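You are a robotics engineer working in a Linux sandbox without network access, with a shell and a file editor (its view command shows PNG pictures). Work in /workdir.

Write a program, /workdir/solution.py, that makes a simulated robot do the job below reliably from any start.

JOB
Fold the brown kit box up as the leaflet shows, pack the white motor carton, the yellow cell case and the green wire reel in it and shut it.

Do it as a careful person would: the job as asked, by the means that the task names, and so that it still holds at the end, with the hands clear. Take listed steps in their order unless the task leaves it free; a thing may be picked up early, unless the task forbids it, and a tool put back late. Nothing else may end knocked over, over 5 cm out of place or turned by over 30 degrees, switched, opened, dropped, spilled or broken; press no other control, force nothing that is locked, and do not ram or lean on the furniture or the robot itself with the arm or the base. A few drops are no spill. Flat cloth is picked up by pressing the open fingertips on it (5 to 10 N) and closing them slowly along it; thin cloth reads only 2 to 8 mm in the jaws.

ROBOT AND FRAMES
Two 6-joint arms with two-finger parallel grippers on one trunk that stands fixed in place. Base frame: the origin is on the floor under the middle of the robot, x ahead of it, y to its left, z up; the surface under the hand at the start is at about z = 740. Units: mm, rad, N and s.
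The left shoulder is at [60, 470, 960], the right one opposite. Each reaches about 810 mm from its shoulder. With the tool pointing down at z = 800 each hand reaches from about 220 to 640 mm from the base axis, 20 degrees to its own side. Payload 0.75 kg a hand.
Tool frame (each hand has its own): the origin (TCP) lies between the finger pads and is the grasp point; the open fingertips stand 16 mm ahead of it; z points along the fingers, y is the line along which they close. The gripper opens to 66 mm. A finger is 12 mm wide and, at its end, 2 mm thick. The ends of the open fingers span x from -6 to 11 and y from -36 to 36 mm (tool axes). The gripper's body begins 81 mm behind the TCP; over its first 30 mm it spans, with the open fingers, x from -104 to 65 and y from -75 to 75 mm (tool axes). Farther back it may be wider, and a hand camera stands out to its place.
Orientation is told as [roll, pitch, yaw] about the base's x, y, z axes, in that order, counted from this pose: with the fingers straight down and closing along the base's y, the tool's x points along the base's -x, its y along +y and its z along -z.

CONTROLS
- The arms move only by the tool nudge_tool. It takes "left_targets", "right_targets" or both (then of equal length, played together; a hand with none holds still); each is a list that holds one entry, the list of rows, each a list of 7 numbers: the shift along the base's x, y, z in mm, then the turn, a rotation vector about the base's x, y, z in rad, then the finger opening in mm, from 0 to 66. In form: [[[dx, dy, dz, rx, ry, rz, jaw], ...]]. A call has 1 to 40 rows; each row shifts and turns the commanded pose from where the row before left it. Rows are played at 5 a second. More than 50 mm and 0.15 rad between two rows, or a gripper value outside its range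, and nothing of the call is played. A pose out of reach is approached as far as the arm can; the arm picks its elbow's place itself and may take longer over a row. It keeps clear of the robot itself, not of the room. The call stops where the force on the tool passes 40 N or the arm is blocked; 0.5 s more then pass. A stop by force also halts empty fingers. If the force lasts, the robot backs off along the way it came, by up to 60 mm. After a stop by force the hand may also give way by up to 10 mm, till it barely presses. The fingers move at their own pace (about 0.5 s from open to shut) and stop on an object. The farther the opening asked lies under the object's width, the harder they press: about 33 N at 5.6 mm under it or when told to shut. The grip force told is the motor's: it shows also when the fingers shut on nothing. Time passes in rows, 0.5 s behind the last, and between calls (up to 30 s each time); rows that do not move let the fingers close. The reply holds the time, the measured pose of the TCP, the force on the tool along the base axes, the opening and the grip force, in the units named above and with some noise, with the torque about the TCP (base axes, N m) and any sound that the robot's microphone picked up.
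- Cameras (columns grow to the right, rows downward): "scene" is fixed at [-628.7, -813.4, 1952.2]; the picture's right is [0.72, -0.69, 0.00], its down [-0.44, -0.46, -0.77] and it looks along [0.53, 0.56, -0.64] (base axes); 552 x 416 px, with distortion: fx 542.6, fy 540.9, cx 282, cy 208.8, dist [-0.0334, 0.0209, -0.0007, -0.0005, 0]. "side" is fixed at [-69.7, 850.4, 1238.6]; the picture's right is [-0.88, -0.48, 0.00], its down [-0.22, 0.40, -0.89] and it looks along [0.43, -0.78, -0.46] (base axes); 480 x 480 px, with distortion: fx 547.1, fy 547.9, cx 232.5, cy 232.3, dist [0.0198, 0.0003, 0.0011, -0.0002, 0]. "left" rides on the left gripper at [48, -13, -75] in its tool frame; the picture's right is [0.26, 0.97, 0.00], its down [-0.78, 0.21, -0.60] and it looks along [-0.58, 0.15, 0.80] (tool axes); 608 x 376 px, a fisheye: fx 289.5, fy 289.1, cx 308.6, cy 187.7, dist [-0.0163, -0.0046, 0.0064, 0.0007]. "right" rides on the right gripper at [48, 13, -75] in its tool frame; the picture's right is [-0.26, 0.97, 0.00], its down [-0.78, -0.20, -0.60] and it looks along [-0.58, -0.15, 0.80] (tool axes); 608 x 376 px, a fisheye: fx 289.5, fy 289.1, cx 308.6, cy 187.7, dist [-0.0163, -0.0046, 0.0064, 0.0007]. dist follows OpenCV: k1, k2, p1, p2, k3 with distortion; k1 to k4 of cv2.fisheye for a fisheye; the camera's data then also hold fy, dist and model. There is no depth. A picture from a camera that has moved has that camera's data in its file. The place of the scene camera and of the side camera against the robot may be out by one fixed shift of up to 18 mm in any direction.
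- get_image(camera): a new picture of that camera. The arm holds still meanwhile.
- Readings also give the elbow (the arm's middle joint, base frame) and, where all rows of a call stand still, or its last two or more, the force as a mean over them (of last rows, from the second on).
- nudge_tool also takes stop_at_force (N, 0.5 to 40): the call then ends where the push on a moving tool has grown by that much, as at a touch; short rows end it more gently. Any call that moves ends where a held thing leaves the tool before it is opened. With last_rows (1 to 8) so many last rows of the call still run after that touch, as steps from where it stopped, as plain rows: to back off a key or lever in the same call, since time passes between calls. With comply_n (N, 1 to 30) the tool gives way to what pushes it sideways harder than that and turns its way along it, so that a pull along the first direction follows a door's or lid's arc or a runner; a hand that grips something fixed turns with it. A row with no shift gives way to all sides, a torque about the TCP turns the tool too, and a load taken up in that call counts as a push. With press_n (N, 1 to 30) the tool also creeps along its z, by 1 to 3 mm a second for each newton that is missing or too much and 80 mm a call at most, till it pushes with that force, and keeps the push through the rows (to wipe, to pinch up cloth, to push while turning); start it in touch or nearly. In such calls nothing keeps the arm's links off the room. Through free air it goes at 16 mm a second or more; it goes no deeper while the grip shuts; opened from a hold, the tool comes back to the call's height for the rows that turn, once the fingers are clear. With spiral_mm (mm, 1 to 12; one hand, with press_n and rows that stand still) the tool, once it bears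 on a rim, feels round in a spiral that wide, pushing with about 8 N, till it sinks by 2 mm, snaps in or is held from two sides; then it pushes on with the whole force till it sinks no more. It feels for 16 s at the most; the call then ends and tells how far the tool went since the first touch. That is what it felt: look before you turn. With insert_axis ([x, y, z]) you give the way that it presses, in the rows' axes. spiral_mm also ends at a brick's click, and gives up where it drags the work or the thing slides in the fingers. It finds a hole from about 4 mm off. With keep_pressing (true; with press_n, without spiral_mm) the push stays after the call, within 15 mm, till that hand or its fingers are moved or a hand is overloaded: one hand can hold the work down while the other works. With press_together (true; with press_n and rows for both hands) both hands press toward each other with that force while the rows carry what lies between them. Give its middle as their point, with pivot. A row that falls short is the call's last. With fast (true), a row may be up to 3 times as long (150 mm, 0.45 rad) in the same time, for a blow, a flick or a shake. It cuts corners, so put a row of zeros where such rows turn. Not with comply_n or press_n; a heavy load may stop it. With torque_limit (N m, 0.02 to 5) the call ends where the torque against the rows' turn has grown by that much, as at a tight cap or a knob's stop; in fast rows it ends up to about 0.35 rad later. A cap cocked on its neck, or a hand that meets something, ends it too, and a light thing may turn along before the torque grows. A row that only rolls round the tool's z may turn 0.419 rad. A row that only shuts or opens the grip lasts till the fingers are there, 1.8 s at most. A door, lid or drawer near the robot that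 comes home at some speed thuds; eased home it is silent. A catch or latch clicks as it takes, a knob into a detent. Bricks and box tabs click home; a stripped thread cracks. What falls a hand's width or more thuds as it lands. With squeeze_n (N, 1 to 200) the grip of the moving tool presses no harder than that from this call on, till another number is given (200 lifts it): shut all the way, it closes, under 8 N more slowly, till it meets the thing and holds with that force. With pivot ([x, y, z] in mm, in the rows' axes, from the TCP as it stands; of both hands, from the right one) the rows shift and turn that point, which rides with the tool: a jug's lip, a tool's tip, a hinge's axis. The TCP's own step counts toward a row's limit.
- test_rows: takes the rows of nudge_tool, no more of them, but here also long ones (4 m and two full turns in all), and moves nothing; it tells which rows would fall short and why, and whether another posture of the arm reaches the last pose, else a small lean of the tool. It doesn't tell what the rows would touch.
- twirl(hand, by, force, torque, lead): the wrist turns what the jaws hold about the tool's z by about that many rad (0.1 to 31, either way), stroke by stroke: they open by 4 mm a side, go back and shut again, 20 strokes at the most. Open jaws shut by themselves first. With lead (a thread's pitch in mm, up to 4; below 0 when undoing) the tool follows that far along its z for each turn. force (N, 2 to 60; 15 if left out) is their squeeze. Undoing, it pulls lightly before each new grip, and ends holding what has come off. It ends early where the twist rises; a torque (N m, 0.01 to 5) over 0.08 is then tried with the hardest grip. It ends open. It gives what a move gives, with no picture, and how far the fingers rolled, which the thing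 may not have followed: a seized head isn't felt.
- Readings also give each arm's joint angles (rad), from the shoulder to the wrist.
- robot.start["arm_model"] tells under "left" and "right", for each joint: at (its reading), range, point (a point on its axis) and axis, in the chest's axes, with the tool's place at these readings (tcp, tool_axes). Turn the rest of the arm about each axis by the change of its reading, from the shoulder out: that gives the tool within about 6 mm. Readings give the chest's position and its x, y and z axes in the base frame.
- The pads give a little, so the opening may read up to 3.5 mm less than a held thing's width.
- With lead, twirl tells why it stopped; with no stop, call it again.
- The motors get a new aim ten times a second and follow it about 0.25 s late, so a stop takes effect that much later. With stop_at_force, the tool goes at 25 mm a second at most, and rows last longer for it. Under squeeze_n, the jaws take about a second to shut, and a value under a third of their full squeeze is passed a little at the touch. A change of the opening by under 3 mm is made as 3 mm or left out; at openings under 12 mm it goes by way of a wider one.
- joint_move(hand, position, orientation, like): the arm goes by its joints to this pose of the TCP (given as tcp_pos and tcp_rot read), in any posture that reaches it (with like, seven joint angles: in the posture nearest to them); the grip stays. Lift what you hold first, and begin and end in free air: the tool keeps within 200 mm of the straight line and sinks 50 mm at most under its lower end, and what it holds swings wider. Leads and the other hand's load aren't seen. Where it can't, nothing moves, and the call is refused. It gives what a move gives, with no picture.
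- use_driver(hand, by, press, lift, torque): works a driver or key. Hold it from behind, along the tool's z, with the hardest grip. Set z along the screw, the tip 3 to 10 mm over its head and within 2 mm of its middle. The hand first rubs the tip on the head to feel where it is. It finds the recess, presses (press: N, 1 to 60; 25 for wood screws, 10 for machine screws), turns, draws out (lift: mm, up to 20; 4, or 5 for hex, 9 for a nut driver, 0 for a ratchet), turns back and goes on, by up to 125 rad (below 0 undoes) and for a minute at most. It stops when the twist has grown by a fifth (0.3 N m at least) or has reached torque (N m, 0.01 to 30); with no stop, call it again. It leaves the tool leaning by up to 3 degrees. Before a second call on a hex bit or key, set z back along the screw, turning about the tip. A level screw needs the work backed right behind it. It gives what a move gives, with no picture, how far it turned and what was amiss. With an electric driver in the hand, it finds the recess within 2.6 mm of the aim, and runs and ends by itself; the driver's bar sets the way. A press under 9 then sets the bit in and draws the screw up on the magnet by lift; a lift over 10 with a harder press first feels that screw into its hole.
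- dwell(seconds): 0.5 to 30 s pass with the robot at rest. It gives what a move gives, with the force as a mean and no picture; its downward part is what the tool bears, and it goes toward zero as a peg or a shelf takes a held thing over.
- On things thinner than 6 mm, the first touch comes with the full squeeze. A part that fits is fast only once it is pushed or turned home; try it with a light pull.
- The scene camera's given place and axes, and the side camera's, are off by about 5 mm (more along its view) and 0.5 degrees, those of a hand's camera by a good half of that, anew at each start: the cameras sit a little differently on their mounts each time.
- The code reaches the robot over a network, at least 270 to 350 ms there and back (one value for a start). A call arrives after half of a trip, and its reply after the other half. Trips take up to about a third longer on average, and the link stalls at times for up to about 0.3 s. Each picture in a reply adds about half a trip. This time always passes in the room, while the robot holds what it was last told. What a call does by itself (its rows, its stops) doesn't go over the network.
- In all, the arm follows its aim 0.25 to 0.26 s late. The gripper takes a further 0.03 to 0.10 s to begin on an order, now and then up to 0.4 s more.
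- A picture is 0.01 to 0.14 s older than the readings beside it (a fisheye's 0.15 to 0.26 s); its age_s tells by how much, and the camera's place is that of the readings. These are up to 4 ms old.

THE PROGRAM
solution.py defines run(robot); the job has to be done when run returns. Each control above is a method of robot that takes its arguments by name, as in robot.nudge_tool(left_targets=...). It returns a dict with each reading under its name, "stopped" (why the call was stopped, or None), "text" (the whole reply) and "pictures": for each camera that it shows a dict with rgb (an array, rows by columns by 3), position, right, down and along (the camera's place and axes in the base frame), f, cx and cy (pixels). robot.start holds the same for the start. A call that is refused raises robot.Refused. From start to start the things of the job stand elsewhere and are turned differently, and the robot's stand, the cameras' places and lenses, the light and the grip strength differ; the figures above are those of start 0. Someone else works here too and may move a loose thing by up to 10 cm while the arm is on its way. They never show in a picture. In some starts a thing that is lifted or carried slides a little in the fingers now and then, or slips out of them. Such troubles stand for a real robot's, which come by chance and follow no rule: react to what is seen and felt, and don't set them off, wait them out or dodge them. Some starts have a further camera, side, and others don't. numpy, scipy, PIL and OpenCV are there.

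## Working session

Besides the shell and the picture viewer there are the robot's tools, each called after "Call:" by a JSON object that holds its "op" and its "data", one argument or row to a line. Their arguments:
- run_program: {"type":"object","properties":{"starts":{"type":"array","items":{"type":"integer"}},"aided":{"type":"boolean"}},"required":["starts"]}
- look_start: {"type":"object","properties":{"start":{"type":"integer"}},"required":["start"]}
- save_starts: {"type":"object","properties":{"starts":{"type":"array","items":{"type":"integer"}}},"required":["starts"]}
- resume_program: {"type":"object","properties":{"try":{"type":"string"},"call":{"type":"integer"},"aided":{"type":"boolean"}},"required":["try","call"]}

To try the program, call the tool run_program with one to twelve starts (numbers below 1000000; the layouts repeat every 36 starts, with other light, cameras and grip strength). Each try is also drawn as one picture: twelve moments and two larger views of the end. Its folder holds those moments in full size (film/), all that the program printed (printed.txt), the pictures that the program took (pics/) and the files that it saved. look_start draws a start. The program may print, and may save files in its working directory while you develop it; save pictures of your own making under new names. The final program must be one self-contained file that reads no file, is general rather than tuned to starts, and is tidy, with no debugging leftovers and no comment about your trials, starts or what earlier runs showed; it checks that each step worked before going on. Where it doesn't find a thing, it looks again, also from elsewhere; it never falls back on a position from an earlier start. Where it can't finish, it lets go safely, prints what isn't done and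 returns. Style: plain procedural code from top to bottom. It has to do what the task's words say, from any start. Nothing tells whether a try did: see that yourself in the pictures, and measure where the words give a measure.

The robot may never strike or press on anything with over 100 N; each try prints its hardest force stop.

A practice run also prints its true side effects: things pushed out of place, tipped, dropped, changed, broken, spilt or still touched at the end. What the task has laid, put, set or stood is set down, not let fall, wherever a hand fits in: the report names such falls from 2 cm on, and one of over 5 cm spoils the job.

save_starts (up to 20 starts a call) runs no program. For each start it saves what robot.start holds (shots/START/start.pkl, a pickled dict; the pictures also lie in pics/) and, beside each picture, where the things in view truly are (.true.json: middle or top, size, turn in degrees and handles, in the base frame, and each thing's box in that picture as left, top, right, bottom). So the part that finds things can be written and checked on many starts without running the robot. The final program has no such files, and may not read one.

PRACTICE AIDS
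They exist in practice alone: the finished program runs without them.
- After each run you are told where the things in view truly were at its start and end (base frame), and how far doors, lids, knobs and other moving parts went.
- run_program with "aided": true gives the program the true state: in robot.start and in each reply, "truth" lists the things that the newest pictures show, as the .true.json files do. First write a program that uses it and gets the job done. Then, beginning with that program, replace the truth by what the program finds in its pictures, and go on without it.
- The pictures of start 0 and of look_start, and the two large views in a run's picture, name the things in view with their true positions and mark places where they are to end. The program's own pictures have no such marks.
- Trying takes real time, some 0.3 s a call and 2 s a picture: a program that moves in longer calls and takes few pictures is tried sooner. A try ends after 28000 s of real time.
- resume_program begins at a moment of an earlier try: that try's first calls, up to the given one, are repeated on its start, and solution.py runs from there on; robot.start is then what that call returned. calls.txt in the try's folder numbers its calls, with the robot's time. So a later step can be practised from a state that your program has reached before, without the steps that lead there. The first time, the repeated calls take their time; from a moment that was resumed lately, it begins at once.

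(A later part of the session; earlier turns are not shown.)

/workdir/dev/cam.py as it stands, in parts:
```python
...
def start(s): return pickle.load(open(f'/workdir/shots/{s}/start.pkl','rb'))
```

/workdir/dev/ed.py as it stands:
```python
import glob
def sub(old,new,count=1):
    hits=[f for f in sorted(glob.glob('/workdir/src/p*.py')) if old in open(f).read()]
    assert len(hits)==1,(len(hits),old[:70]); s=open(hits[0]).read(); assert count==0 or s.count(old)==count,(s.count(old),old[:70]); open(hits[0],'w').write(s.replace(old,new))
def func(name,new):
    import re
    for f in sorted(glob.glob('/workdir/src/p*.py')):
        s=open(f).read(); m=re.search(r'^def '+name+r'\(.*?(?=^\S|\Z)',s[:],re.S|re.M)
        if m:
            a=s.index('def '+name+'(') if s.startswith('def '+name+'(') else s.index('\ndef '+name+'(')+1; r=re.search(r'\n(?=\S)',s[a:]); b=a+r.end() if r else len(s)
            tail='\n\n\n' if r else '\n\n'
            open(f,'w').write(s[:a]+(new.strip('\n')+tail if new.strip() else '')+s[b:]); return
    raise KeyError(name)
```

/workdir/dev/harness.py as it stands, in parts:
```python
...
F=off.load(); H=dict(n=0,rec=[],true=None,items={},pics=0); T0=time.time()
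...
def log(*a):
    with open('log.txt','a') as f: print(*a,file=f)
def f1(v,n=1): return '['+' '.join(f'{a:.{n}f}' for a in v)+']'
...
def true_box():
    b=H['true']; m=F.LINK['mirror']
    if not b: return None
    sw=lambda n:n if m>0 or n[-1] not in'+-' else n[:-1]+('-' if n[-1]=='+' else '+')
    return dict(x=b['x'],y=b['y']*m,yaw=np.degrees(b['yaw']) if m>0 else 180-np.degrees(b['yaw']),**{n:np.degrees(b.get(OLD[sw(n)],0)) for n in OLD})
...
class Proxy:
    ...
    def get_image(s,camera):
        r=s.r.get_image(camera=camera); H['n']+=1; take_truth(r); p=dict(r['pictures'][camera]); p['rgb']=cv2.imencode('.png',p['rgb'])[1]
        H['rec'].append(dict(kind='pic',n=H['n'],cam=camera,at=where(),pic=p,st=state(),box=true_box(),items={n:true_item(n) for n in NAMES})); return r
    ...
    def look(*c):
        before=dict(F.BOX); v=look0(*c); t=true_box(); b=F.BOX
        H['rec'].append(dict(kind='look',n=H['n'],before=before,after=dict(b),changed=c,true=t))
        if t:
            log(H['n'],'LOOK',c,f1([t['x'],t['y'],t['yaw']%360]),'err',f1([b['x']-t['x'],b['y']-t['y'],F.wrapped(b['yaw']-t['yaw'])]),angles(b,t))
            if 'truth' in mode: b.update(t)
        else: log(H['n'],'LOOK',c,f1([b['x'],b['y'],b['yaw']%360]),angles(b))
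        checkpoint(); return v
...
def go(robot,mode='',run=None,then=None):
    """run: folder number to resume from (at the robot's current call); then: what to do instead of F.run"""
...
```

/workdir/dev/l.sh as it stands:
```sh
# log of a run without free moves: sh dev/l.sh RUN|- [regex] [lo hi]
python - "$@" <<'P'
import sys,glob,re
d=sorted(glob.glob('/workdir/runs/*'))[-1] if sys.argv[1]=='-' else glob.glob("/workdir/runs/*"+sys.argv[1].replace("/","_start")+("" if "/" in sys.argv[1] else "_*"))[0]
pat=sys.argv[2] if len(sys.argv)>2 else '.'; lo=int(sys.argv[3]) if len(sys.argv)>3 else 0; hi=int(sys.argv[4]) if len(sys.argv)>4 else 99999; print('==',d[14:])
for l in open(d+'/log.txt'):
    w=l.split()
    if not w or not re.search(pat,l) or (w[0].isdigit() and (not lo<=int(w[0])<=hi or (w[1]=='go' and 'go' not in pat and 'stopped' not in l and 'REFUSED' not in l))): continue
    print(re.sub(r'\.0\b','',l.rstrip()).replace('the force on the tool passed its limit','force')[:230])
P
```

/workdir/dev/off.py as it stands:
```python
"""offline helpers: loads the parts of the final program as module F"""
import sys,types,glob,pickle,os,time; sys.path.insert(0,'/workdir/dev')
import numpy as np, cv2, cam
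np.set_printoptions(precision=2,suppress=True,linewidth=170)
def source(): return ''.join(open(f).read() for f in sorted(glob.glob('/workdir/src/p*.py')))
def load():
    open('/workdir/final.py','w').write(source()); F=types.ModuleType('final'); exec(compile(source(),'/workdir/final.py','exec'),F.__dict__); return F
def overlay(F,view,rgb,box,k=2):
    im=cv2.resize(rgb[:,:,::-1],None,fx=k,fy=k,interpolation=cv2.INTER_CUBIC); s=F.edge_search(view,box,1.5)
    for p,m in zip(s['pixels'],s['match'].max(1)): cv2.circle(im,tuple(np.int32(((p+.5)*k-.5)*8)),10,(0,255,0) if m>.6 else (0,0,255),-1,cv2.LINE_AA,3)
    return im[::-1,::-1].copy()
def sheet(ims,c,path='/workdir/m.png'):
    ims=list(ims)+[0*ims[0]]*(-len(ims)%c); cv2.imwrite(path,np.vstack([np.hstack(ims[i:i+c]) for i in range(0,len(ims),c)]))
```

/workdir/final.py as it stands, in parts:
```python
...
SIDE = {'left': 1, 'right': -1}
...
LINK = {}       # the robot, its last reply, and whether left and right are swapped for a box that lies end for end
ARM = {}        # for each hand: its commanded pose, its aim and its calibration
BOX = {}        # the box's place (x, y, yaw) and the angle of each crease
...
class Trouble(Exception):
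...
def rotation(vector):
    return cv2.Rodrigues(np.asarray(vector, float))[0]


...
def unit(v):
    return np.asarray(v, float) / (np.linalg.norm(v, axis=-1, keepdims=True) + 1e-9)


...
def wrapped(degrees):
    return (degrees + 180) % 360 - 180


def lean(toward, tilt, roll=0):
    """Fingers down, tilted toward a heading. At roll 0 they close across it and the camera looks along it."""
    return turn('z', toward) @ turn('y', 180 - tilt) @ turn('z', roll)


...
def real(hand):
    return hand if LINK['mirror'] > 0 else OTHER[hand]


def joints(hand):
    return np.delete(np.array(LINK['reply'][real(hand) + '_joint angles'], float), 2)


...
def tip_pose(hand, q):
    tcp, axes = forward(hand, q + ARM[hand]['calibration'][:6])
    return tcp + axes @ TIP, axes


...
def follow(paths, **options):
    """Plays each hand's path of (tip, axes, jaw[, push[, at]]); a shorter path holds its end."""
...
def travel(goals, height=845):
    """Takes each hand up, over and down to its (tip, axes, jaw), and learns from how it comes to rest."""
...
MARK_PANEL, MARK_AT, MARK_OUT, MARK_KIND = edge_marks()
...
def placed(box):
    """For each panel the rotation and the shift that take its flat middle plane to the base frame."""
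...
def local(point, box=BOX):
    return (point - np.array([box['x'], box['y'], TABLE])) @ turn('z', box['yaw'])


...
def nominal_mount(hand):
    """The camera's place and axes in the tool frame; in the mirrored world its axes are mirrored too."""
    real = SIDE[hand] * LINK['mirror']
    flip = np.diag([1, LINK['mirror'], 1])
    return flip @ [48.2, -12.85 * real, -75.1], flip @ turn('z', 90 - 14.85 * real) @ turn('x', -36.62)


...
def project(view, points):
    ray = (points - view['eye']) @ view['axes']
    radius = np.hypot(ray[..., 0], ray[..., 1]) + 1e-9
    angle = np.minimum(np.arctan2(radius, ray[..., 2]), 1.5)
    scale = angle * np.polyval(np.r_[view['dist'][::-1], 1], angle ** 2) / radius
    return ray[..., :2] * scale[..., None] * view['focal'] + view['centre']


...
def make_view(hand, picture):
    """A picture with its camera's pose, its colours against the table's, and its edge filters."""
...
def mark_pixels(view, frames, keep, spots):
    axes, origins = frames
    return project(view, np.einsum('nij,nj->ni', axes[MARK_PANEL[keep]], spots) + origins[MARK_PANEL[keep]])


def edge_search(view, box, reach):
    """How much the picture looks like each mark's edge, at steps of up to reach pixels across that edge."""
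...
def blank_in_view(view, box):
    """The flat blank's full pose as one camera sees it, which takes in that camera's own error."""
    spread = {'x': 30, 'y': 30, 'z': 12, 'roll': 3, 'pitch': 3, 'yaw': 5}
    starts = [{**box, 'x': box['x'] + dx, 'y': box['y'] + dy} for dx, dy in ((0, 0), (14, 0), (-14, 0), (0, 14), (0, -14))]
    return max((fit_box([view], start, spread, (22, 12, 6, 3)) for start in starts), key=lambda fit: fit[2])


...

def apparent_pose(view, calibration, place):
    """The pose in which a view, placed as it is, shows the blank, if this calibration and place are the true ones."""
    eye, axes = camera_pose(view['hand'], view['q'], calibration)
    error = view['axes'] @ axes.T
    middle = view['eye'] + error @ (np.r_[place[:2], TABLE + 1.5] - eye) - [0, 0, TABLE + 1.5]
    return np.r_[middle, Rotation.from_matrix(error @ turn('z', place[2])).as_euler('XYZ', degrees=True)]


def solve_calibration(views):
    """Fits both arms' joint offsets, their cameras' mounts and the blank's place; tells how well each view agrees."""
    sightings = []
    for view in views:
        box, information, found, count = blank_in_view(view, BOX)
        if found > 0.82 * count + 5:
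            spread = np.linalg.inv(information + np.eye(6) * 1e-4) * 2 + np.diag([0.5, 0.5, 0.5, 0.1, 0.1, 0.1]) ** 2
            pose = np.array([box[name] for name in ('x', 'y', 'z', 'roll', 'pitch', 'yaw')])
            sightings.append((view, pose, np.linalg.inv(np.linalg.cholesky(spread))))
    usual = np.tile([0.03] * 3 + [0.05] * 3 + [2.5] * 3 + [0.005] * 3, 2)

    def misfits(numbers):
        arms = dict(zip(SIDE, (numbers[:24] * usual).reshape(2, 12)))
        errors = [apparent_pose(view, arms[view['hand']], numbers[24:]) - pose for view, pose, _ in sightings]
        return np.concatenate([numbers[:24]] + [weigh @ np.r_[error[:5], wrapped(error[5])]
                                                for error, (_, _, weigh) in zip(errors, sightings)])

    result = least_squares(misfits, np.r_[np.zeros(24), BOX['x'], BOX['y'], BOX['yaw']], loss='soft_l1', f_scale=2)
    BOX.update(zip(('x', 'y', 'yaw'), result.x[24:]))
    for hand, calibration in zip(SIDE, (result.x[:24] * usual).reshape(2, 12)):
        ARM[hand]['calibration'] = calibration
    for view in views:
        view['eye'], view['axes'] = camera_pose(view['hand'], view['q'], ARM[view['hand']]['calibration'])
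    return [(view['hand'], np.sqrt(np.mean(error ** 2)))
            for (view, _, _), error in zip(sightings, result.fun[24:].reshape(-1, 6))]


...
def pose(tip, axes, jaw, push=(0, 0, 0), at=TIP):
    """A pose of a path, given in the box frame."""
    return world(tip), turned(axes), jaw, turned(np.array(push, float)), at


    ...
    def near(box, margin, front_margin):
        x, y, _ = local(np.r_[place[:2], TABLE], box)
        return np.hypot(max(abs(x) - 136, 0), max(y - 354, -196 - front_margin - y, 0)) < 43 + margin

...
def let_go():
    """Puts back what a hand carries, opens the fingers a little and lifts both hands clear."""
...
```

```bash
cd /workdir; cat > solution.py <<'E'
import sys; sys.path.insert(0,'/workdir/dev')
import harness; from harness import F, log, f1
import numpy as np
def run(robot):
    def tb():
        F.LINK['robot'].get_image(camera='scene'); t=harness.true_box(); return np.array([t['x'],t['y'],t['yaw']])
    def drag(tilt,roll,jaw,force,d,z=4,toward=100,n=5):
        B=F.BOX; spots={'left':(0,-35),'right':(0,210)}; a=np.array([B['x'],B['y']])
        fin=lambda h,z,f=0:F.pose([*spots[h],z],F.lean(toward*F.SIDE[h],tilt,roll*F.SIDE[h]),jaw,(0,0,-f))
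        for h in F.SIDE: F.travel({h:fin(h,25)})
        F.follow({h:[fin(h,*k) for k in((14,),(7,),(z,3),(z,force),(z,force))] for h in F.SIDE},squeeze_n=200)
        t0=tb(); p0={h:F.tip_pose(h,F.joints(h))[0] for h in F.SIDE}; log('RES',tilt,roll,jaw,force,d)
        for k in range(1,n+1):
            B.update(x=a[0]+d[0]*k/n,y=a[1]+d[1]*k/n); F.follow({h:[fin(h,z,force)] for h in F.SIDE}); t=tb()
            log('RES   box',f1(t-t0),*[f"{h[0]} {f1(F.tip_pose(h,F.joints(h))[0]-p0[h])} F{f1(F.LINK['reply'][h+'_force'],0)} dq{f1((F.joints(h)-F.ARM[h]['q'])*1000,0)}" for h in F.SIDE])
        F.follow({h:[fin(h,z) for z in(4,12,40)] for h in F.SIDE}); t=tb(); log('RES   end',f1(t-t0)); B.update(x=t[0],y=t[1],yaw=t[2])
    def then():
        for k in((10,90,0,4,(-30,0)),(10,90,0,4,(30,0)),(0,90,0,8,(-30,0)),(0,90,0,0,(-30,0))):
            try: drag(*k)
            except F.Trouble as e: log('RES',k,e); F.let_go(); F.look()
    harness.go(robot,'truth',run=('056',56),then=then)
E
```

```text
(no output)
```

Call:
{"op": "resume_program", "data": {
  "try": "056_start8",
  "call": 56,
  "aided": true
}}

```text
start 8: the program ran to its end; ended at 223 s after 64 calls; force stops 0; side effects: none; picture: runs/058_start8/film.png
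truly, at the start (base frame, mm): brown kit box middle [441.0, 72.0, 741.0], turned 174.0 degrees; white motor carton middle [570.0, 294.0, 755.0], turned 59.0 degrees; brown kit box inside top [441.0, 70.0, 743.0], turned 174.0 degrees; yellow cell case middle [561.0, -455.0, 751.0], turned -21.0 degrees; green wire reel middle [534.0, 426.0, 754.0], turned -53.0 degrees; brown kit box right lid wing middle [317.0, -147.0, 741.0], turned to 0.0 degrees (shut 90.0, open 0.0); brown kit box right back ear middle [319.0, -32.0, 741.0], turned to 0.0 degrees (shut 90.0, open 0.0); brown kit box lid middle [418.0, -154.0, 741.0], turned to 0.0 degrees (shut 90.0, open 0.0); brown kit box back wall middle [429.0, -44.0, 741.0], turned to -0.0 degrees (shut 90.0, open 0.0); brown kit box right front ear middle [343.0, 200.0, 741.0], turned to -0.0 degrees (shut 90.0, open 0.0); brown kit box front wall middle [453.0, 188.0, 741.0], turned to -0.0 degrees (shut 90.0, open 0.0); brown kit box wall top middle [456.0, 215.0, 741.0], turned to -0.0 degrees (shut 90.0, open 0.0); brown kit box lid flap middle [407.0, -260.0, 741.0], turned to 0.0 degrees (shut 90.0, open 0.0); brown kit box inner wall middle [459.0, 243.0, 741.0], turned to 0.0 degrees (shut 90.0, open 0.0); brown kit box right side middle [330.0, 83.0, 741.0], turned to 0.0 degrees (shut 90.0, open 0.0); brown kit box left lid wing middle [518.0, -168.0, 741.0], turned to 0.0 degrees (shut 90.0, open 0.0)
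truly, at the end (base frame, mm): brown kit box middle [429.0, 74.0, 741.0], turned 173.0 degrees; white motor carton middle [407.0, 400.0, 755.0], turned 0.0 degrees; brown kit box inside top [429.0, 72.0, 743.0], turned 173.0 degrees; yellow cell case middle [561.0, -455.0, 751.0], turned -21.0 degrees; green wire reel middle [534.0, 426.0, 754.0], turned -53.0 degrees; brown kit box lid middle [402.0, -152.0, 741.0], turned to -0.0 degrees (shut 90.0, open 0.0); brown kit box right lid wing middle [301.0, -143.0, 742.0], turned to 0.1 degrees (shut 90.0, open 0.0); brown kit box right side middle [319.0, 87.0, 742.0], turned to 0.1 degrees (shut 90.0, open 0.0); brown kit box front wall middle [443.0, 189.0, 742.0], turned to 0.0 degrees (shut 90.0, open 0.0); brown kit box back wall middle [415.0, -42.0, 741.0], turned to 0.0 degrees (shut 90.0, open 0.0); brown kit box wall top middle [446.0, 217.0, 742.0], turned to -0.0 degrees (shut 90.0, open 0.0); brown kit box right front ear middle [333.0, 204.0, 742.0], turned to 0.0 degrees (shut 90.0, open 0.0); brown kit box right back ear middle [305.0, -28.0, 742.0], turned to 0.1 degrees (shut 90.0, open 0.0); brown kit box lid flap middle [389.0, -258.0, 742.0], turned to 0.1 degrees (shut 90.0, open 0.0); brown kit box left lid wing middle [502.0, -167.0, 742.0], turned to 0.1 degrees (shut 90.0, open 0.0); brown kit box left side middle [539.0, 60.0, 742.0], turned to 0.1 degrees (shut 90.0, open 0.0)
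truly, parts that move: brown kit box right lid wing turns from 90 (shut) to 0 (open) degrees: 0 at the start, 0 to 0.1 on the way, 0.1 at the end; brown kit box right back ear turns from 90 (shut) to 0 (open) degrees: 0 at the start, 0 to 0.1 on the way, 0.1 at the end; brown kit box lid turns from 90 (shut) to 0 (open) degrees: 0 at the start, 0 to 0 on the way, -0 at the end; brown kit box back wall turns from 90 (shut) to 0 (open) degrees: -0 at the start, -0 to -0 on the way, 0 at the end; brown kit box right front ear turns from 90 (shut) to 0 (open) degrees: -0 at the start, -0 to -0 on the way, 0 at the end; brown kit box front wall turns from 90 (shut) to 0 (open) degrees: -0 at the start, -0 to -0 on the way, 0 at the end; brown kit box wall top turns from 90 (shut) to 0 (open) degrees: -0 at the start, -0 to -0 on the way, -0 at the end; brown kit box lid flap turns from 90 (shut) to 0 (open) degrees: 0 at the start, 0 to 0.1 on the way, 0.1 at the end
```

```bash
cd /workdir; sh dev/l.sh - RES
```

```text
== 058_start8
RES 10 90 0 4 (-30, 0)
RES   box [-2.2 0.1 -0.2] l [-3.5 -0 -0.4] F[10 -7 -2] dq[-7 1 -2 2 0 -6] r [-3.4 0.5 1] F[10 5 -1] dq[-3 1 -2 -0 1 5]
RES   box [-5.9 0.1 -0.2] l [-8 0.3 0.4] F[9 -6 -1] dq[-9 -0 -2 2 -3 -9] r [-8.9 -0.2 0.5] F[9 5 -0] dq[-5 2 -1 -1 -1 -1]
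RES   box [-10 0.2 -0.3] l [-14.9 -0 -0.1] F[10 -6 -1] dq[-7 -0 -1 1 -3 -9] r [-14.5 -0.6 0.6] F[9 5 -0] dq[-6 1 -1 -1 -1 -2]
RES   box [-14.4 0.3 -0.5] l [-21.1 -0.5 0.2] F[9 -6 -2] dq[-6 -1 1 2 -6 -8] r [-21 0.1 1] F[9 4 0] dq[-4 -0 1 -1 -3 0]
RES   box [-17.9 0.8 -0.7] l [-27.1 0.3 0.3] F[8 -5 -2] dq[-8 0 -4 1 4 0] r [-26.1 0.7 1] F[9 6 -1] dq[-5 1 -1 -1 -6 3]
RES   end [-18.1 0.8 -0.7]
RES 10 90 0 4 (30, 0)
RES   box [3.6 0.4 -0.2] l [6.8 -2.6 -0] F[-10 8 7] dq[2 3 -8 -4 16 3] r [4.2 2.7 0.1] F[-9 -8 9] dq[3 1 -3 0 10 7]
RES   box [9.1 0.8 -0.4] l [13.1 -4 0.6] F[-12 7 11] dq[2 3 -9 2 13 -3] r [8.8 3.9 -0.6] F[-11 -7 9] dq[7 2 -1 0 5 9]
RES   box [14.5 0.9 -0.5] l [18.4 -4.2 0.4] F[-10 8 9] dq[3 4 -10 3 16 -0] r [15.4 4.3 -0] F[-10 -7 8] dq[7 1 -1 0 3 11]
RES   box [19.7 0.9 -0.5] l [24.6 -4.7 0.3] F[-10 6 6] dq[3 5 -11 2 15 1] r [20.6 4.8 0.1] F[-10 -7 9] dq[9 1 -1 1 5 11]
RES   box [25 0.7 -0.5] l [30.3 -4.7 0.1] F[-10 6 8] dq[4 5 -12 1 16 3] r [26.5 4.8 -0.1] F[-10 -6 7] dq[9 1 -2 -1 6 13]
RES   end [25.5 0.6 -0.4]
RES 0 90 0 8 (-30, 0)
RES   box [-1.2 0.3 0.2] l [-4 1 0.1] F[11 -8 1] dq[-2 1 0 -5 -7 1] r [-1 0.4 0] F[8 7 2] dq[-3 6 -10 -1 4 1]
RES   box [-5.6 0.1 0.2] l [-9.4 1.6 0.7] F[11 -8 2] dq[-3 1 -3 -7 -2 -2] r [-6.2 -1.6 -0.6] F[10 8 -0] dq[-7 6 -7 -3 2 -2]
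RES   box [-10.1 0.1 0.2] l [-15.3 2.2 0.3] F[10 -8 1] dq[-4 1 -1 -7 -4 -1] r [-11.7 -0.9 0.5] F[10 6 -0] dq[-7 3 -6 -3 -0 -4]
RES   box [-14.6 0.2 0.2] l [-21 2.1 0.7] F[11 -8 0] dq[-5 -0 -1 -5 -4 -2] r [-16.7 -1.1 0.3] F[9 6 1] dq[-9 4 -8 -3 -1 -6]
RES   box [-19.2 0.2 0.2] l [-27.4 2.5 0.3] F[10 -6 1] dq[-5 -1 3 -7 -7 -2] r [-22.5 -1.5 -0.3] F[10 6 2] dq[-10 6 -10 -3 1 -6]
RES   end [-19.4 0.4 0.1]
RES 0 90 0 0 (-30, 0)
RES   box [0 0 0] l [-4.8 -3.9 2.4] F[8 -8 -4] dq[2 -4 -0 -2 -5 6] r [-6.8 3.3 0.3] F[8 8 -4] dq[4 -2 2 -3 -9 5]
RES   box [0 0 0] l [-10.4 -3.4 2] F[9 -8 -4] dq[1 -4 2 -2 -8 2] r [-13.2 2.9 0.4] F[8 8 -5] dq[4 -4 5 -3 -11 7]
RES   box [0 0 0] l [-17.2 -3 1.6] F[9 -8 -5] dq[2 -6 6 -2 -11 2] r [-18.1 2.6 1] F[5 4 -5] dq[2 -3 2 -3 -7 5]
RES   box [0 0 0] l [-22.5 -2.8 0.7] F[9 -8 -4] dq[1 -3 6 -4 -13 2] r [-24.7 3 1.7] F[8 7 -4] dq[4 -2 -5 -3 4 3]
RES   box [0 0 0] l [-27.8 -2.9 1.5] F[7 -7 -4] dq[-1 -4 3 -2 -10 -1] r [-30.3 2.4 1.1] F[8 6 -4] dq[2 -1 -2 -3 0 1]
RES   end [0 0 0]
```

```bash
cd /workdir; cat > dev/resid.py <<'E'
import off,pickle,glob,sys,collections
import numpy as np, cv2
F=off.load()
def views_of(run,upto=45):
    rec=pickle.load(open(glob.glob(f'/workdir/runs/{run}/rec.pkl')[0],'rb')); V=[]; m=None
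    for x in rec:
        if x['kind']=='pic' and x['n']<=upto and x['cam']!='scene':
            st=x['st']
            if st['mirror']!=m:
                m=F.LINK['mirror']=st['mirror']; V=[]; br={h:-9 for h in F.SIDE}
            for h in F.SIDE: F.ARM[h]=dict(st['ARM'][h],brightest=br[h])
            h=F.real(x['cam']); p=dict(x['pic']); p['rgb']=cv2.imdecode(p['rgb'],1); v=F.make_view(h,p); br[h]=F.ARM[h]['brightest']; v['rgb']=p['rgb']; v['true']=x['box']; V.append(v)
    return V
if __name__=='__main__':
    R=collections.defaultdict(list); lines=[]
    for run in sys.argv[1:]:
        V=views_of(run,60 if run.endswith('t5') else 45)
        for v in V[:24]:
            t=v['true']; F.BOX.update({**t,**{n:0 for n in list(F.PANELS)[1:]}})
            box,info,found,count=F.blank_in_view(v,F.BOX)
            if found<.82*count+5: continue
            s=F.edge_search(v,box,3); fr=F.placed(box); k=s['keep']
            sc=np.abs(((F.mark_pixels(v,fr,k,s['spots']+F.MARK_OUT[k])-s['pixels'])*s['across']).sum(1))
            w=np.exp(5*s['match'])*(s['match']>.3); ok=s['match'].max(1)>.6; d=(w*s['steps']).sum(1)/(w.sum(1)+1e-9)
            eye=F.local(v['eye'])
            for i in np.flatnonzero(ok&(sc>.7)):
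                j=k[i]; facing=np.sign((eye-F.MARK_AT[j])@F.MARK_OUT[j]); R[(list(F.PANELS)[F.MARK_PANEL[j]],F.MARK_KIND[j],tuple(np.round(F.MARK_OUT[j][:2],1)+0.),round(float(F.MARK_AT[j]@F.MARK_OUT[j])))].append((d[i]/sc[i],facing))
    for k,v in sorted(R.items()):
        v=np.array(v); print(k[0],k[1],tuple(map(float,k[2])),k[3],len(v),'near %.2f far %.2f'%tuple(np.median(v[v[:,1]==s,0]) if (v[:,1]==s).sum()>5 else np.nan for s in(1,-1)))
E
cd dev; time python resid.py 056_start14 056_start8 056_start5
```

```text
back c (-1.0, 0.0) 87 149 near nan far 0.21
back c (1.0, 0.0) 87 154 near -1.97 far -0.36
back h (0.0, -1.0) -91 462 near -0.20 far -0.28
back ear+ c (-1.0, 0.0) -89 151 near 0.34 far 1.93
back ear+ h (0.0, -1.0) -88 63 near -0.32 far -0.41
back ear+ o (0.0, 1.0) 143 25 near 1.36 far 1.73
back ear+ o (0.8, 0.6) 181 12 near nan far 1.01
back ear+ o (1.0, 0.0) 134 27 near nan far -0.13
back ear- c (1.0, 0.0) -89 151 near -0.21 far nan
back ear- h (0.0, -1.0) -88 64 near -0.87 far -0.64
back ear- o (-1.0, 0.0) 134 49 near nan far -0.79
back ear- o (-0.8, 0.6) 181 34 near nan far 0.58
back ear- o (0.0, 1.0) 143 67 near 0.99 far 1.01
base c (0.0, -1.0) 85 197 near -1.51 far 0.03
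flap h (0.0, -1.0) -313 289 near 0.27 far 0.23
flap o (-1.0, 0.2) 149 48 near nan far 0.47
flap o (0.0, 1.0) 354 121 near -0.43 far -0.01
flap o (1.0, 0.2) 149 56 near 0.74 far 0.12
front c (-1.0, 0.0) 87 134 near nan far 0.03
front c (1.0, 0.0) 87 117 near -0.18 far -0.39
front h (0.0, 1.0) -91 506 near 0.75 far 0.73
front ear+ c (-1.0, 0.0) -89 136 near 0.36 far 0.18
front ear+ h (0.0, 1.0) -88 84 near 1.49 far 1.24
front ear+ o (0.0, -1.0) 147 44 near -0.38 far -0.33
front ear+ o (0.9, -0.5) 178 22 near nan far -0.11
front ear+ o (1.0, 0.0) 133 29 near 0.69 far -0.39
front ear- c (1.0, 0.0) -89 158 near -0.03 far nan
front ear- h (0.0, 1.0) -88 107 near 1.00 far 1.54
front ear- o (-1.0, 0.0) 133 55 near nan far -0.19
front ear- o (-0.9, -0.5) 178 30 near nan far 0.03
front ear- o (0.0, -1.0) 147 74 near -0.78 far -0.24
inner o (-1.0, 0.0) 83 72 near nan far -0.62
inner o (0.0, -1.0) 192 126 near -0.48 far -0.14
inner o (0.0, -1.0) 196 73 near -1.01 far -1.00
inner o (1.0, 0.0) 83 64 near 0.09 far -1.27
lid h (0.0, -1.0) -141 491 near 0.53 far 0.51
side+ h (-1.0, 0.0) -86 588 near 0.13 far -0.31
side+ o (1.0, 0.0) 135 259 near 0.38 far -0.22
side- h (1.0, 0.0) -86 513 near 0.66 far nan
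side- o (-1.0, 0.0) 135 238 near nan far -0.08
top h (0.0, 1.0) -144 448 near -1.84 far -1.74
wing+ h (-1.0, 0.0) -82 430 near 0.25 far -0.07
wing+ o (0.3, 1.0) 314 40 near nan far 1.26
wing+ o (0.7, -0.7) -29 20 near 0.59 far nan
wing+ o (0.9, -0.4) 23 30 near 0.76 far 0.91
wing+ o (1.0, 0.0) 121 79 near 1.67 far 1.23
wing- h (1.0, 0.0) -82 467 near 0.73 far nan
wing- o (-1.0, 0.0) 121 191 near nan far 1.67
wing- o (-0.9, -0.4) 23 73 near 1.08 far 0.83
wing- o (-0.7, -0.7) -29 42 near 0.33 far 0.48
wing- o (-0.3, 1.0) 314 62 near 0.72 far 1.23
real	0m17.899s
user	0m17.736s
sys	0m0.737s
```

```bash
cd /workdir; ls shots | tr '\n' ' '; python - <<'E'
import pickle,cv2,numpy as np
ims=[]
for s in (14,8,5,0):
    r=pickle.load(open(f'shots/{s}/start.pkl','rb'))
    ims.append(np.hstack([cv2.resize(r['pictures'][c]['rgb'][100:300,150:470,::-1],None,fx=2,fy=2,interpolation=cv2.INTER_CUBIC) for c in('left','right')]))
    print(s,[(r['pictures'][c]['f'],r['pictures'][c]['cx'],r['pictures'][c]['cy'],r['pictures'][c]['rgb'].shape) for c in('left','right')])
cv2.imwrite('m.png',np.vstack(ims[:3]))
E
```

```text
0 1 10 11 12 13 14 15 16 17 18 19 2 20 21 22 23 24 25 26 27 28 29 3 30 31 32 33 34 35 4 5 6 7 8 9 14 [(289.5, 308.6, 187.7, (376, 608, 3)), (289.5, 308.6, 187.7, (376, 608, 3))]
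8 [(289.5, 308.6, 187.7, (376, 608, 3)), (289.5, 308.6, 187.7, (376, 608, 3))]
5 [(289.5, 308.6, 187.7, (376, 608, 3)), (289.5, 308.6, 187.7, (376, 608, 3))]
0 [(289.5, 308.6, 187.7, (376, 608, 3)), (289.5, 308.6, 187.7, (376, 608, 3))]
```

View /workdir/m.png

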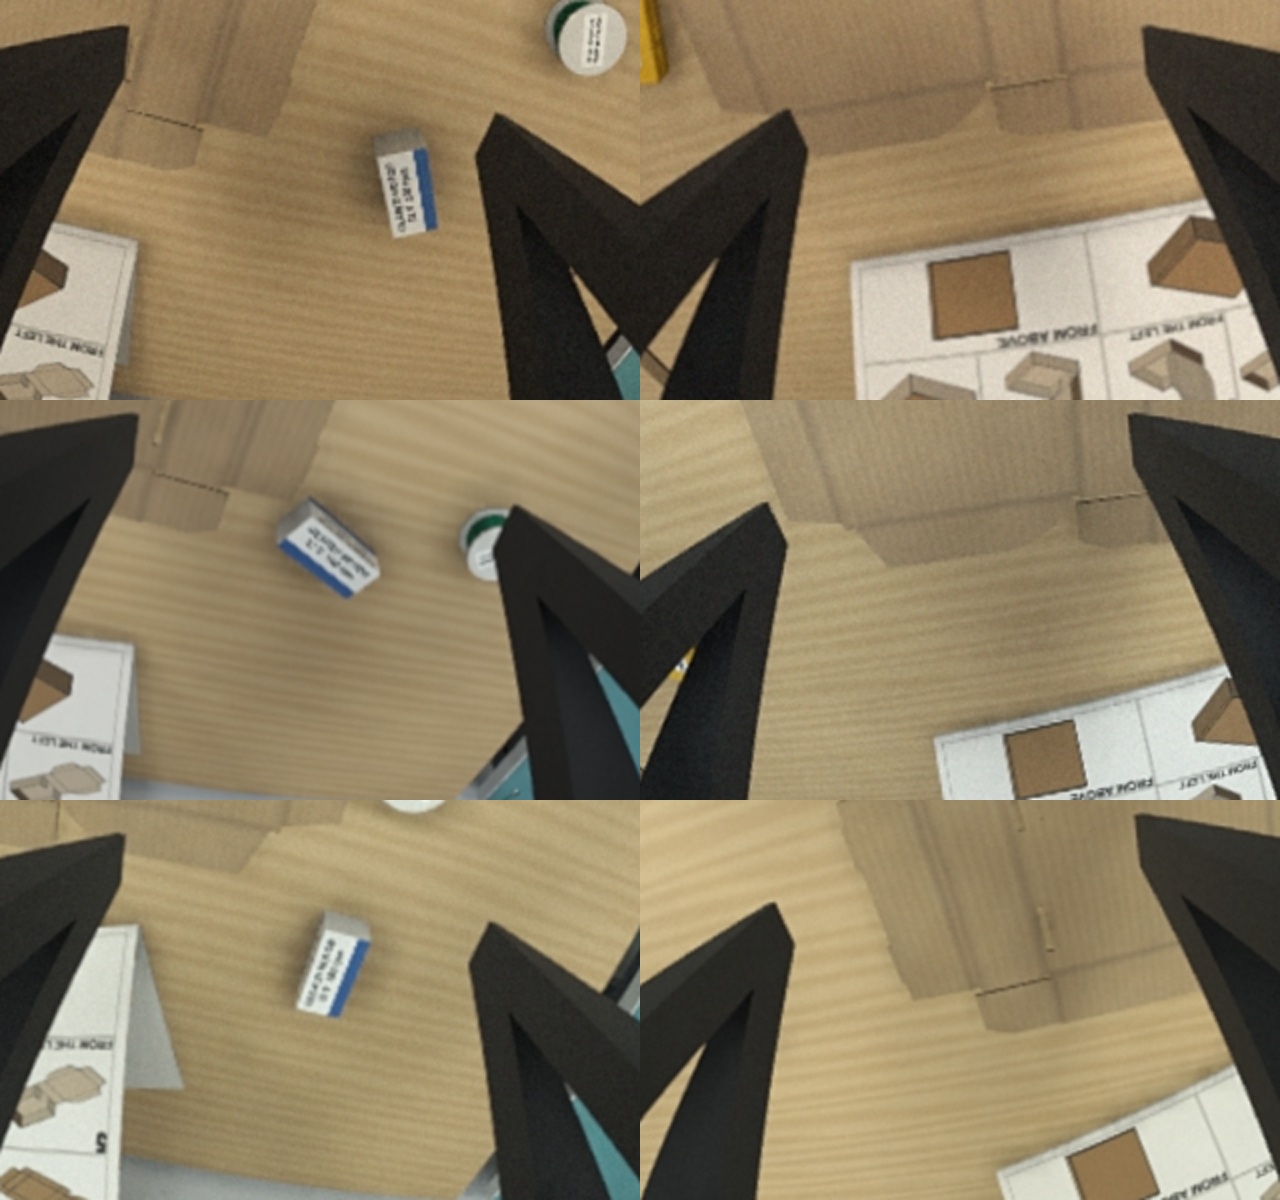

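```bash
cd /workdir; cat > dev/fing.py <<'E'
import off,pickle,numpy as np,cv2
from scipy.optimize import least_squares
F=off.load(); F.LINK['mirror']=1
def corners(dark,view):
    rows,cols=np.nonzero(dark); P=np.c_[cols,rows].astype(float); out=[]
    for s in (1,-1):
        g=F.project(view,np.array([[6,33*s,16],[-6,33*s,16],[0,0,16],[0,33*s,16.]])); near=P[np.linalg.norm(P-g[3],axis=1)<45]
        for k in (0,1):
            d=F.unit(F.unit(g[2]-g[3])+.8*F.unit(g[k]-g[3])); sc=near@d; out.append(near[sc>sc.max()-1].mean(0))
    return np.array(out)
A={'left':[],'right':[]}; V={}
for s in range(36):
    r=pickle.load(open(f'/workdir/shots/{s}/start.pkl','rb'))
    for h in A:
        p=r['pictures'][h]; pl,ax=F.nominal_mount(h); v=V[h]=dict(eye=pl,axes=ax,dist=np.array(p['dist']),focal=(p['f'],p['fy']),centre=(p['cx'],p['cy']))
        g=cv2.GaussianBlur(np.log(p['rgb'].astype(np.float32)+4).mean(2),(0,0),.9); ref=np.percentile(g,70)
        A[h].append(corners(cv2.morphologyEx(np.uint8(g<ref-.8),cv2.MORPH_OPEN,np.ones((3,3))),v))
for h in A:
    a=np.array(A[h]); m=np.median(a,0); print(h,m.ravel(),a.std(0).ravel()); print(F.project(V[h],np.array([[6,33,16],[-6,33,16],[6,-33,16],[-6,-33,16.]])).ravel())
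M={h:np.median(A[h],0) for h in A}
def pts(x): return np.array([[x[0],x[1],x[2]],[x[3],x[4],x[5]],[x[0],-x[1],x[2]],[x[3],-x[4],x[5]]])
r=least_squares(lambda x:np.concatenate([(F.project(V[h],pts(x))-M[h]).ravel() for h in A]),[6,33,16,-6,33,16]); print(r.x,r.fun)
r=least_squares(lambda x:np.concatenate([(F.project(V[h],pts([x[0],x[2],16,x[1],x[3],16]))-M[h]).ravel() for h in A]),[6,-6,33,33]); print(r.x,r.fun); x=r.x; P=pts([x[0],x[2],16,x[1],x[3],16])
for h in A:
    o=[]
    for a in A[h]:
        q=least_squares(lambda d:(F.project({**V[h],'eye':V[h]['eye']+d},P)-a).ravel(),[0,0,0.]); o.append(np.r_[q.x,np.abs(q.fun).max()])
    o=np.array(o); g=o[:,3]<2.5; print(h,g.sum(),o[g].mean(0),o[g].std(0)); print(o[[14,8,5]])
E
cd dev; python fing.py
```

```text
left [400.17 151.83 398.06 210.   218.75 107.58 197.75 166.25] [5.34 7.56 6.   7.28 4.5  7.31 4.82 2.87]
[397.92 155.3  385.7  180.46 220.88 113.25 217.39 142.83]
right [397.82 109.9  417.75 167.12 215.   153.92 217.3  210.  ] [5.89 4.31 5.41 2.75 4.68 3.81 4.66 1.31]
[396.32 113.25 399.81 142.83 219.28 155.3  231.5  180.46]
[ 7.33 33.93 16.28 -6.82 35.06 -0.04] [ 1.1   0.76  1.03 -0.5   0.26  1.42  0.75  0.89  0.36 -0.9   0.95  0.01  0.94 -1.32  0.82 -0.5 ]
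[  7.46 -18.36  33.83  42.09] [ 1.2   0.8  -5.16 -2.23  0.35  1.45 -4.58 -0.73  0.27 -0.88  6.28 -1.61  0.83 -1.28  7.   -2.23]
left 0 [nan nan nan nan] [nan nan nan nan]
[[  1.68   0.37   0.27   4.74]
 [  4.6    1.35 -13.33  29.82]
 [  3.71   0.89  -0.85   6.25]]
right 0 [nan nan nan nan] [nan nan nan nan]
[[ 3.23 -0.41 -2.48  4.25]
 [-0.49  2.26  0.37  3.64]
 [ 0.06  1.    0.04  3.53]]/workdir/dev/fing.py:28: RuntimeWarning: Mean of empty slice.
  o=np.array(o); g=o[:,3]<2.5; print(h,g.sum(),o[g].mean(0),o[g].std(0)); print(o[[14,8,5]])
numpy/_core/_methods.py:136: RuntimeWarning: invalid value encountered in divide
  ret = um.true_divide(
numpy/_core/_methods.py:222: RuntimeWarning: Degrees of freedom <= 0 for slice
  ret = _var(a, axis=axis, dtype=dtype, out=out, ddof=ddof,
numpy/_core/_methods.py:180: RuntimeWarning: invalid value encountered in divide
  arrmean = um.true_divide(arrmean, div, out=arrmean,
numpy/_core/_methods.py:211: RuntimeWarning: invalid value encountered in divide
  ret = um.true_divide(
```

```bash
cd /workdir/dev; sed -i '/^def pts/,$d' fing.py; cat >> fing.py <<'E'
def pts(x): return np.array([[x[0],x[1],x[2]],[x[0],-x[1],x[2]]])
r=least_squares(lambda x:np.concatenate([(F.project(V[h],pts(x))-M[h][::2]).ravel() for h in A]),[6,33,16]); print(r.x,r.fun)
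P=pts(r.x)
for h in A:
    o=[]
    for a in A[h]:
        q=least_squares(lambda d:(F.project({**V[h],'eye':V[h]['eye']+d},P)-a[::2]).ravel(),[0,0,0.]); o.append(np.r_[q.x,np.abs(q.fun).max()])
    o=np.array(o); g=(o[:,3]<1.5)&(np.abs(o[:,:3]).max(1)<7); print(h,g.sum(),o[g].mean(0),o[g].std(0),np.abs(o[g]).max(0)); print(o[[14,8,5]])
E
python fing.py | tail -12
```

```text
[397.92 155.3  385.7  180.46 220.88 113.25 217.39 142.83]
right [397.82 109.9  417.75 167.12 215.   153.92 217.3  210.  ] [5.89 4.31 5.41 2.75 4.68 3.81 4.66 1.31]
[396.32 113.25 399.81 142.83 219.28 155.3  231.5  180.46]
[ 7.33 33.93 16.28] [ 1.1   0.76  0.26  1.42  0.36 -0.9   0.94 -1.32]
left 33 [-0.37  0.29 -0.51  0.44] [2.97 1.33 2.57 0.29] [6.07 2.76 6.69 0.99]
[[ 1.61  1.56  2.13  0.31]
 [ 4.21  1.6  -4.19  6.03]
 [ 3.6   2.    2.49  0.69]]
right 35 [0.17 0.59 0.13 0.43] [2.08 1.85 2.64 0.27] [3.73 4.23 5.59 1.16]
[[ 3.14 -1.61 -1.61  0.94]
 [-0.6   1.04  0.33  0.08]
 [ 0.12 -0.13 -0.4   0.08]]
```

```bash
cd /workdir/dev; cat > e.py <<'E'
from ed import *
sub("""def apparent_pose(""","""def fingertip_pixels(view, calibration):
    \"\"\"Where the outer corners of the open fingertips show, if the camera sits on its mount as the calibration says.\"\"\"
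    place, axes = nominal_mount(view['hand'])
    on_mount = {**view, 'eye': place + calibration[6:9], 'axes': rotation(calibration[9:]) @ axes}
    return project(on_mount, np.array([[7.3, 34.1, 16.1], [7.3, -34.1, 16.1]]))


def fingertips_seen(view):
    \"\"\"The same corners in the part of the picture that has always been dark.\"\"\"
    dark, usual = np.argwhere(ARM[view['hand']]['brightest'] < -0.9)[:, ::-1], fingertip_pixels(view, np.zeros(12))
    corners = []
    for corner, opposite in (usual, usual[::-1]):
        near = dark[np.linalg.norm(dark - corner, axis=1) < 45]
        out = near @ unit(unit(opposite - corner) - [0, 0.8])
        corners.append(near[out > out.max() - 1].mean(0))
    return np.array(corners)


def apparent_pose(""")
sub("""    usual = np.tile([0.03] * 3 + [0.05] * 3 + [2.5] * 3 + [0.005] * 3, 2)
""","""    usual = np.tile([0.03] * 3 + [0.05] * 3 + [2.5] * 3 + [0.005] * 3, 2)
    fingers = {view['hand']: (view, fingertips_seen(view)) for view in views[:2]}
""")
sub("""        return np.concatenate([numbers[:24]] + [weigh @ np.r_[error[:5], wrapped(error[5])]
                                                for error, (_, _, weigh) in zip(errors, sightings)])
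""","""        tips = [(fingertip_pixels(view, arms[hand]) - seen).ravel() / 0.2 for hand, (view, seen) in fingers.items()]
        return np.concatenate([numbers[:24], *tips] + [weigh @ np.r_[error[:5], wrapped(error[5])]
                                                       for error, (_, _, weigh) in zip(errors, sightings)])
""")
sub("result.fun[24:].reshape","result.fun[32:].reshape")
E
python e.py; cat > cal2.py <<'E'
from resid import *
from scipy.optimize import least_squares
for run in ('056_start14','056_start8','056_start5'):
    V=views_of(run,60 if run.endswith('t5') else 45)[:23]
    for v in V[:2]:
        seen=F.fingertips_seen(v); q=least_squares(lambda d:(F.fingertip_pixels(v,np.r_[np.zeros(6),d,0,0,0])-seen).ravel(),[0,0,0.]); print(run,v['hand'],q.x,q.fun)
    t=V[0]['true']; F.BOX.update({**t,**{n:0 for n in list(F.PANELS)[1:]}})
    for k in range(2): r=F.solve_calibration(V)
    print(' '.join(f'{h[0]}{m:.1f}' for h,m in r),F.BOX['x']-t['x'],F.BOX['y']-t['y'])
    for h in F.SIDE: c=F.ARM[h]['calibration']; print('  ',h,c[:6]*1000,c[6:9],c[9:]*1000)
E
python cal2.py
```

```text
056_start14 left [1.62 1.67 2.21] [ 0.18 -0.65 -0.12  0.61]
056_start14 right [ 3.31 -1.71 -1.37] [-0.   -0.01  0.    0.01]
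l1.8 r1.9 r1.8 l1.1 l1.7 l1.1 l1.2 l2.1 l1.4 l2.5 l2.2 l2.2 l2.4 l2.7 r1.2 r0.3 r0.9 r0.9 r0.4 r0.9 r1.1 r1.5 r0.6 -8.504126030393593 -1.6285461571072943
   left [  5.21   2.01  -4.03   0.81  36.3  -35.76] [1.38 1.45 2.62] [ 0.64 -0.21 -6.52]
   right [  3.68  -1.34   5.5  -14.73  32.54  74.48] [ 3.6  -1.61 -0.96] [ 0.8  -4.41  0.34]
056_start8 left [-1.51 -0.2   3.75] [ 0.09 -0.3  -0.05  0.28]
056_start8 right [-0.22  1.03  0.13] [ 0.    0.03 -0.01 -0.03]
l1.6 r1.3 r2.3 l0.9 l1.5 l1.0 l1.0 l2.1 l1.4 l2.0 l2.3 l1.8 l2.6 l3.9 r2.2 r0.6 r1.5 r0.4 r0.3 r0.7 r0.9 r1.3 -1.3925222788240035 1.4001506256311984
   left [ 30.31  11.23 -14.92 -76.63  19.41  41.52] [-1.9  -0.82  4.3 ] [-4.58  0.67 -4.76]
   right [ 22.28   4.48  -1.69 -45.68 -12.18  54.1 ] [0.07 0.99 0.47] [-0.37 -4.16  0.19]
056_start5 left [ 0.44  0.29 -0.4 ] [-0.13 -0.47  0.08  0.44]
056_start5 right [ 3.36 -2.2   2.39] [-0.2   1.06  0.31 -1.13]
l2.7 r1.9 r1.4 l3.2 l0.7 l1.2 l0.5 l3.3 l1.1 l1.2 l2.1 l3.7 l3.2 l2.7 r1.7 r0.6 r0.6 r0.7 r0.7 r0.4 r1.4 r0.7 r0.6 -1.1008917316915472 0.523360931185124
   left [-15.74   2.21  -2.86  48.81  -1.72   8.34] [0.4  0.19 0.15] [ 1.   -2.63 -4.22]
   right [  2.32   2.24   1.1    0.13  -5.55 -25.25] [ 2.98 -1.64  2.44] [-0.29  2.26 12.32]
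```

```bash
cd /workdir/dev; cat > ov.py <<'E'
from resid import *
V=views_of('056_start8'); ims=[]
for i in (6,8):
    v=V[i]; t=v['true']; F.BOX.update({**t,**{n:0 for n in list(F.PANELS)[1:]}}); box=F.blank_in_view(v,F.BOX)[0]
    fr=F.placed(box); xs=np.arange(-150,150,.25); ys=np.arange(-210,-50,.25)
    P=np.stack(np.meshgrid(xs,ys,[1.5]),-1)[:,:,0]@fr[0][0].T+fr[1][0]; im=cv2.remap(v['rgb'][:,:,::-1].copy(),np.float32(F.project(v,P)),None,cv2.INTER_CUBIC)
    im=np.uint8(np.clip((im-np.median(im))*2.2+128,0,255))
    for p in F.MARK_AT: cv2.circle(im,(int((p[0]+150)*4),int((p[1]+210)*4)),1,(0,0,255),-1)
    ims.append(im)
cv2.imwrite('/workdir/m.png',np.vstack(ims))
E
python ov.py
```

```text
(no output)
```

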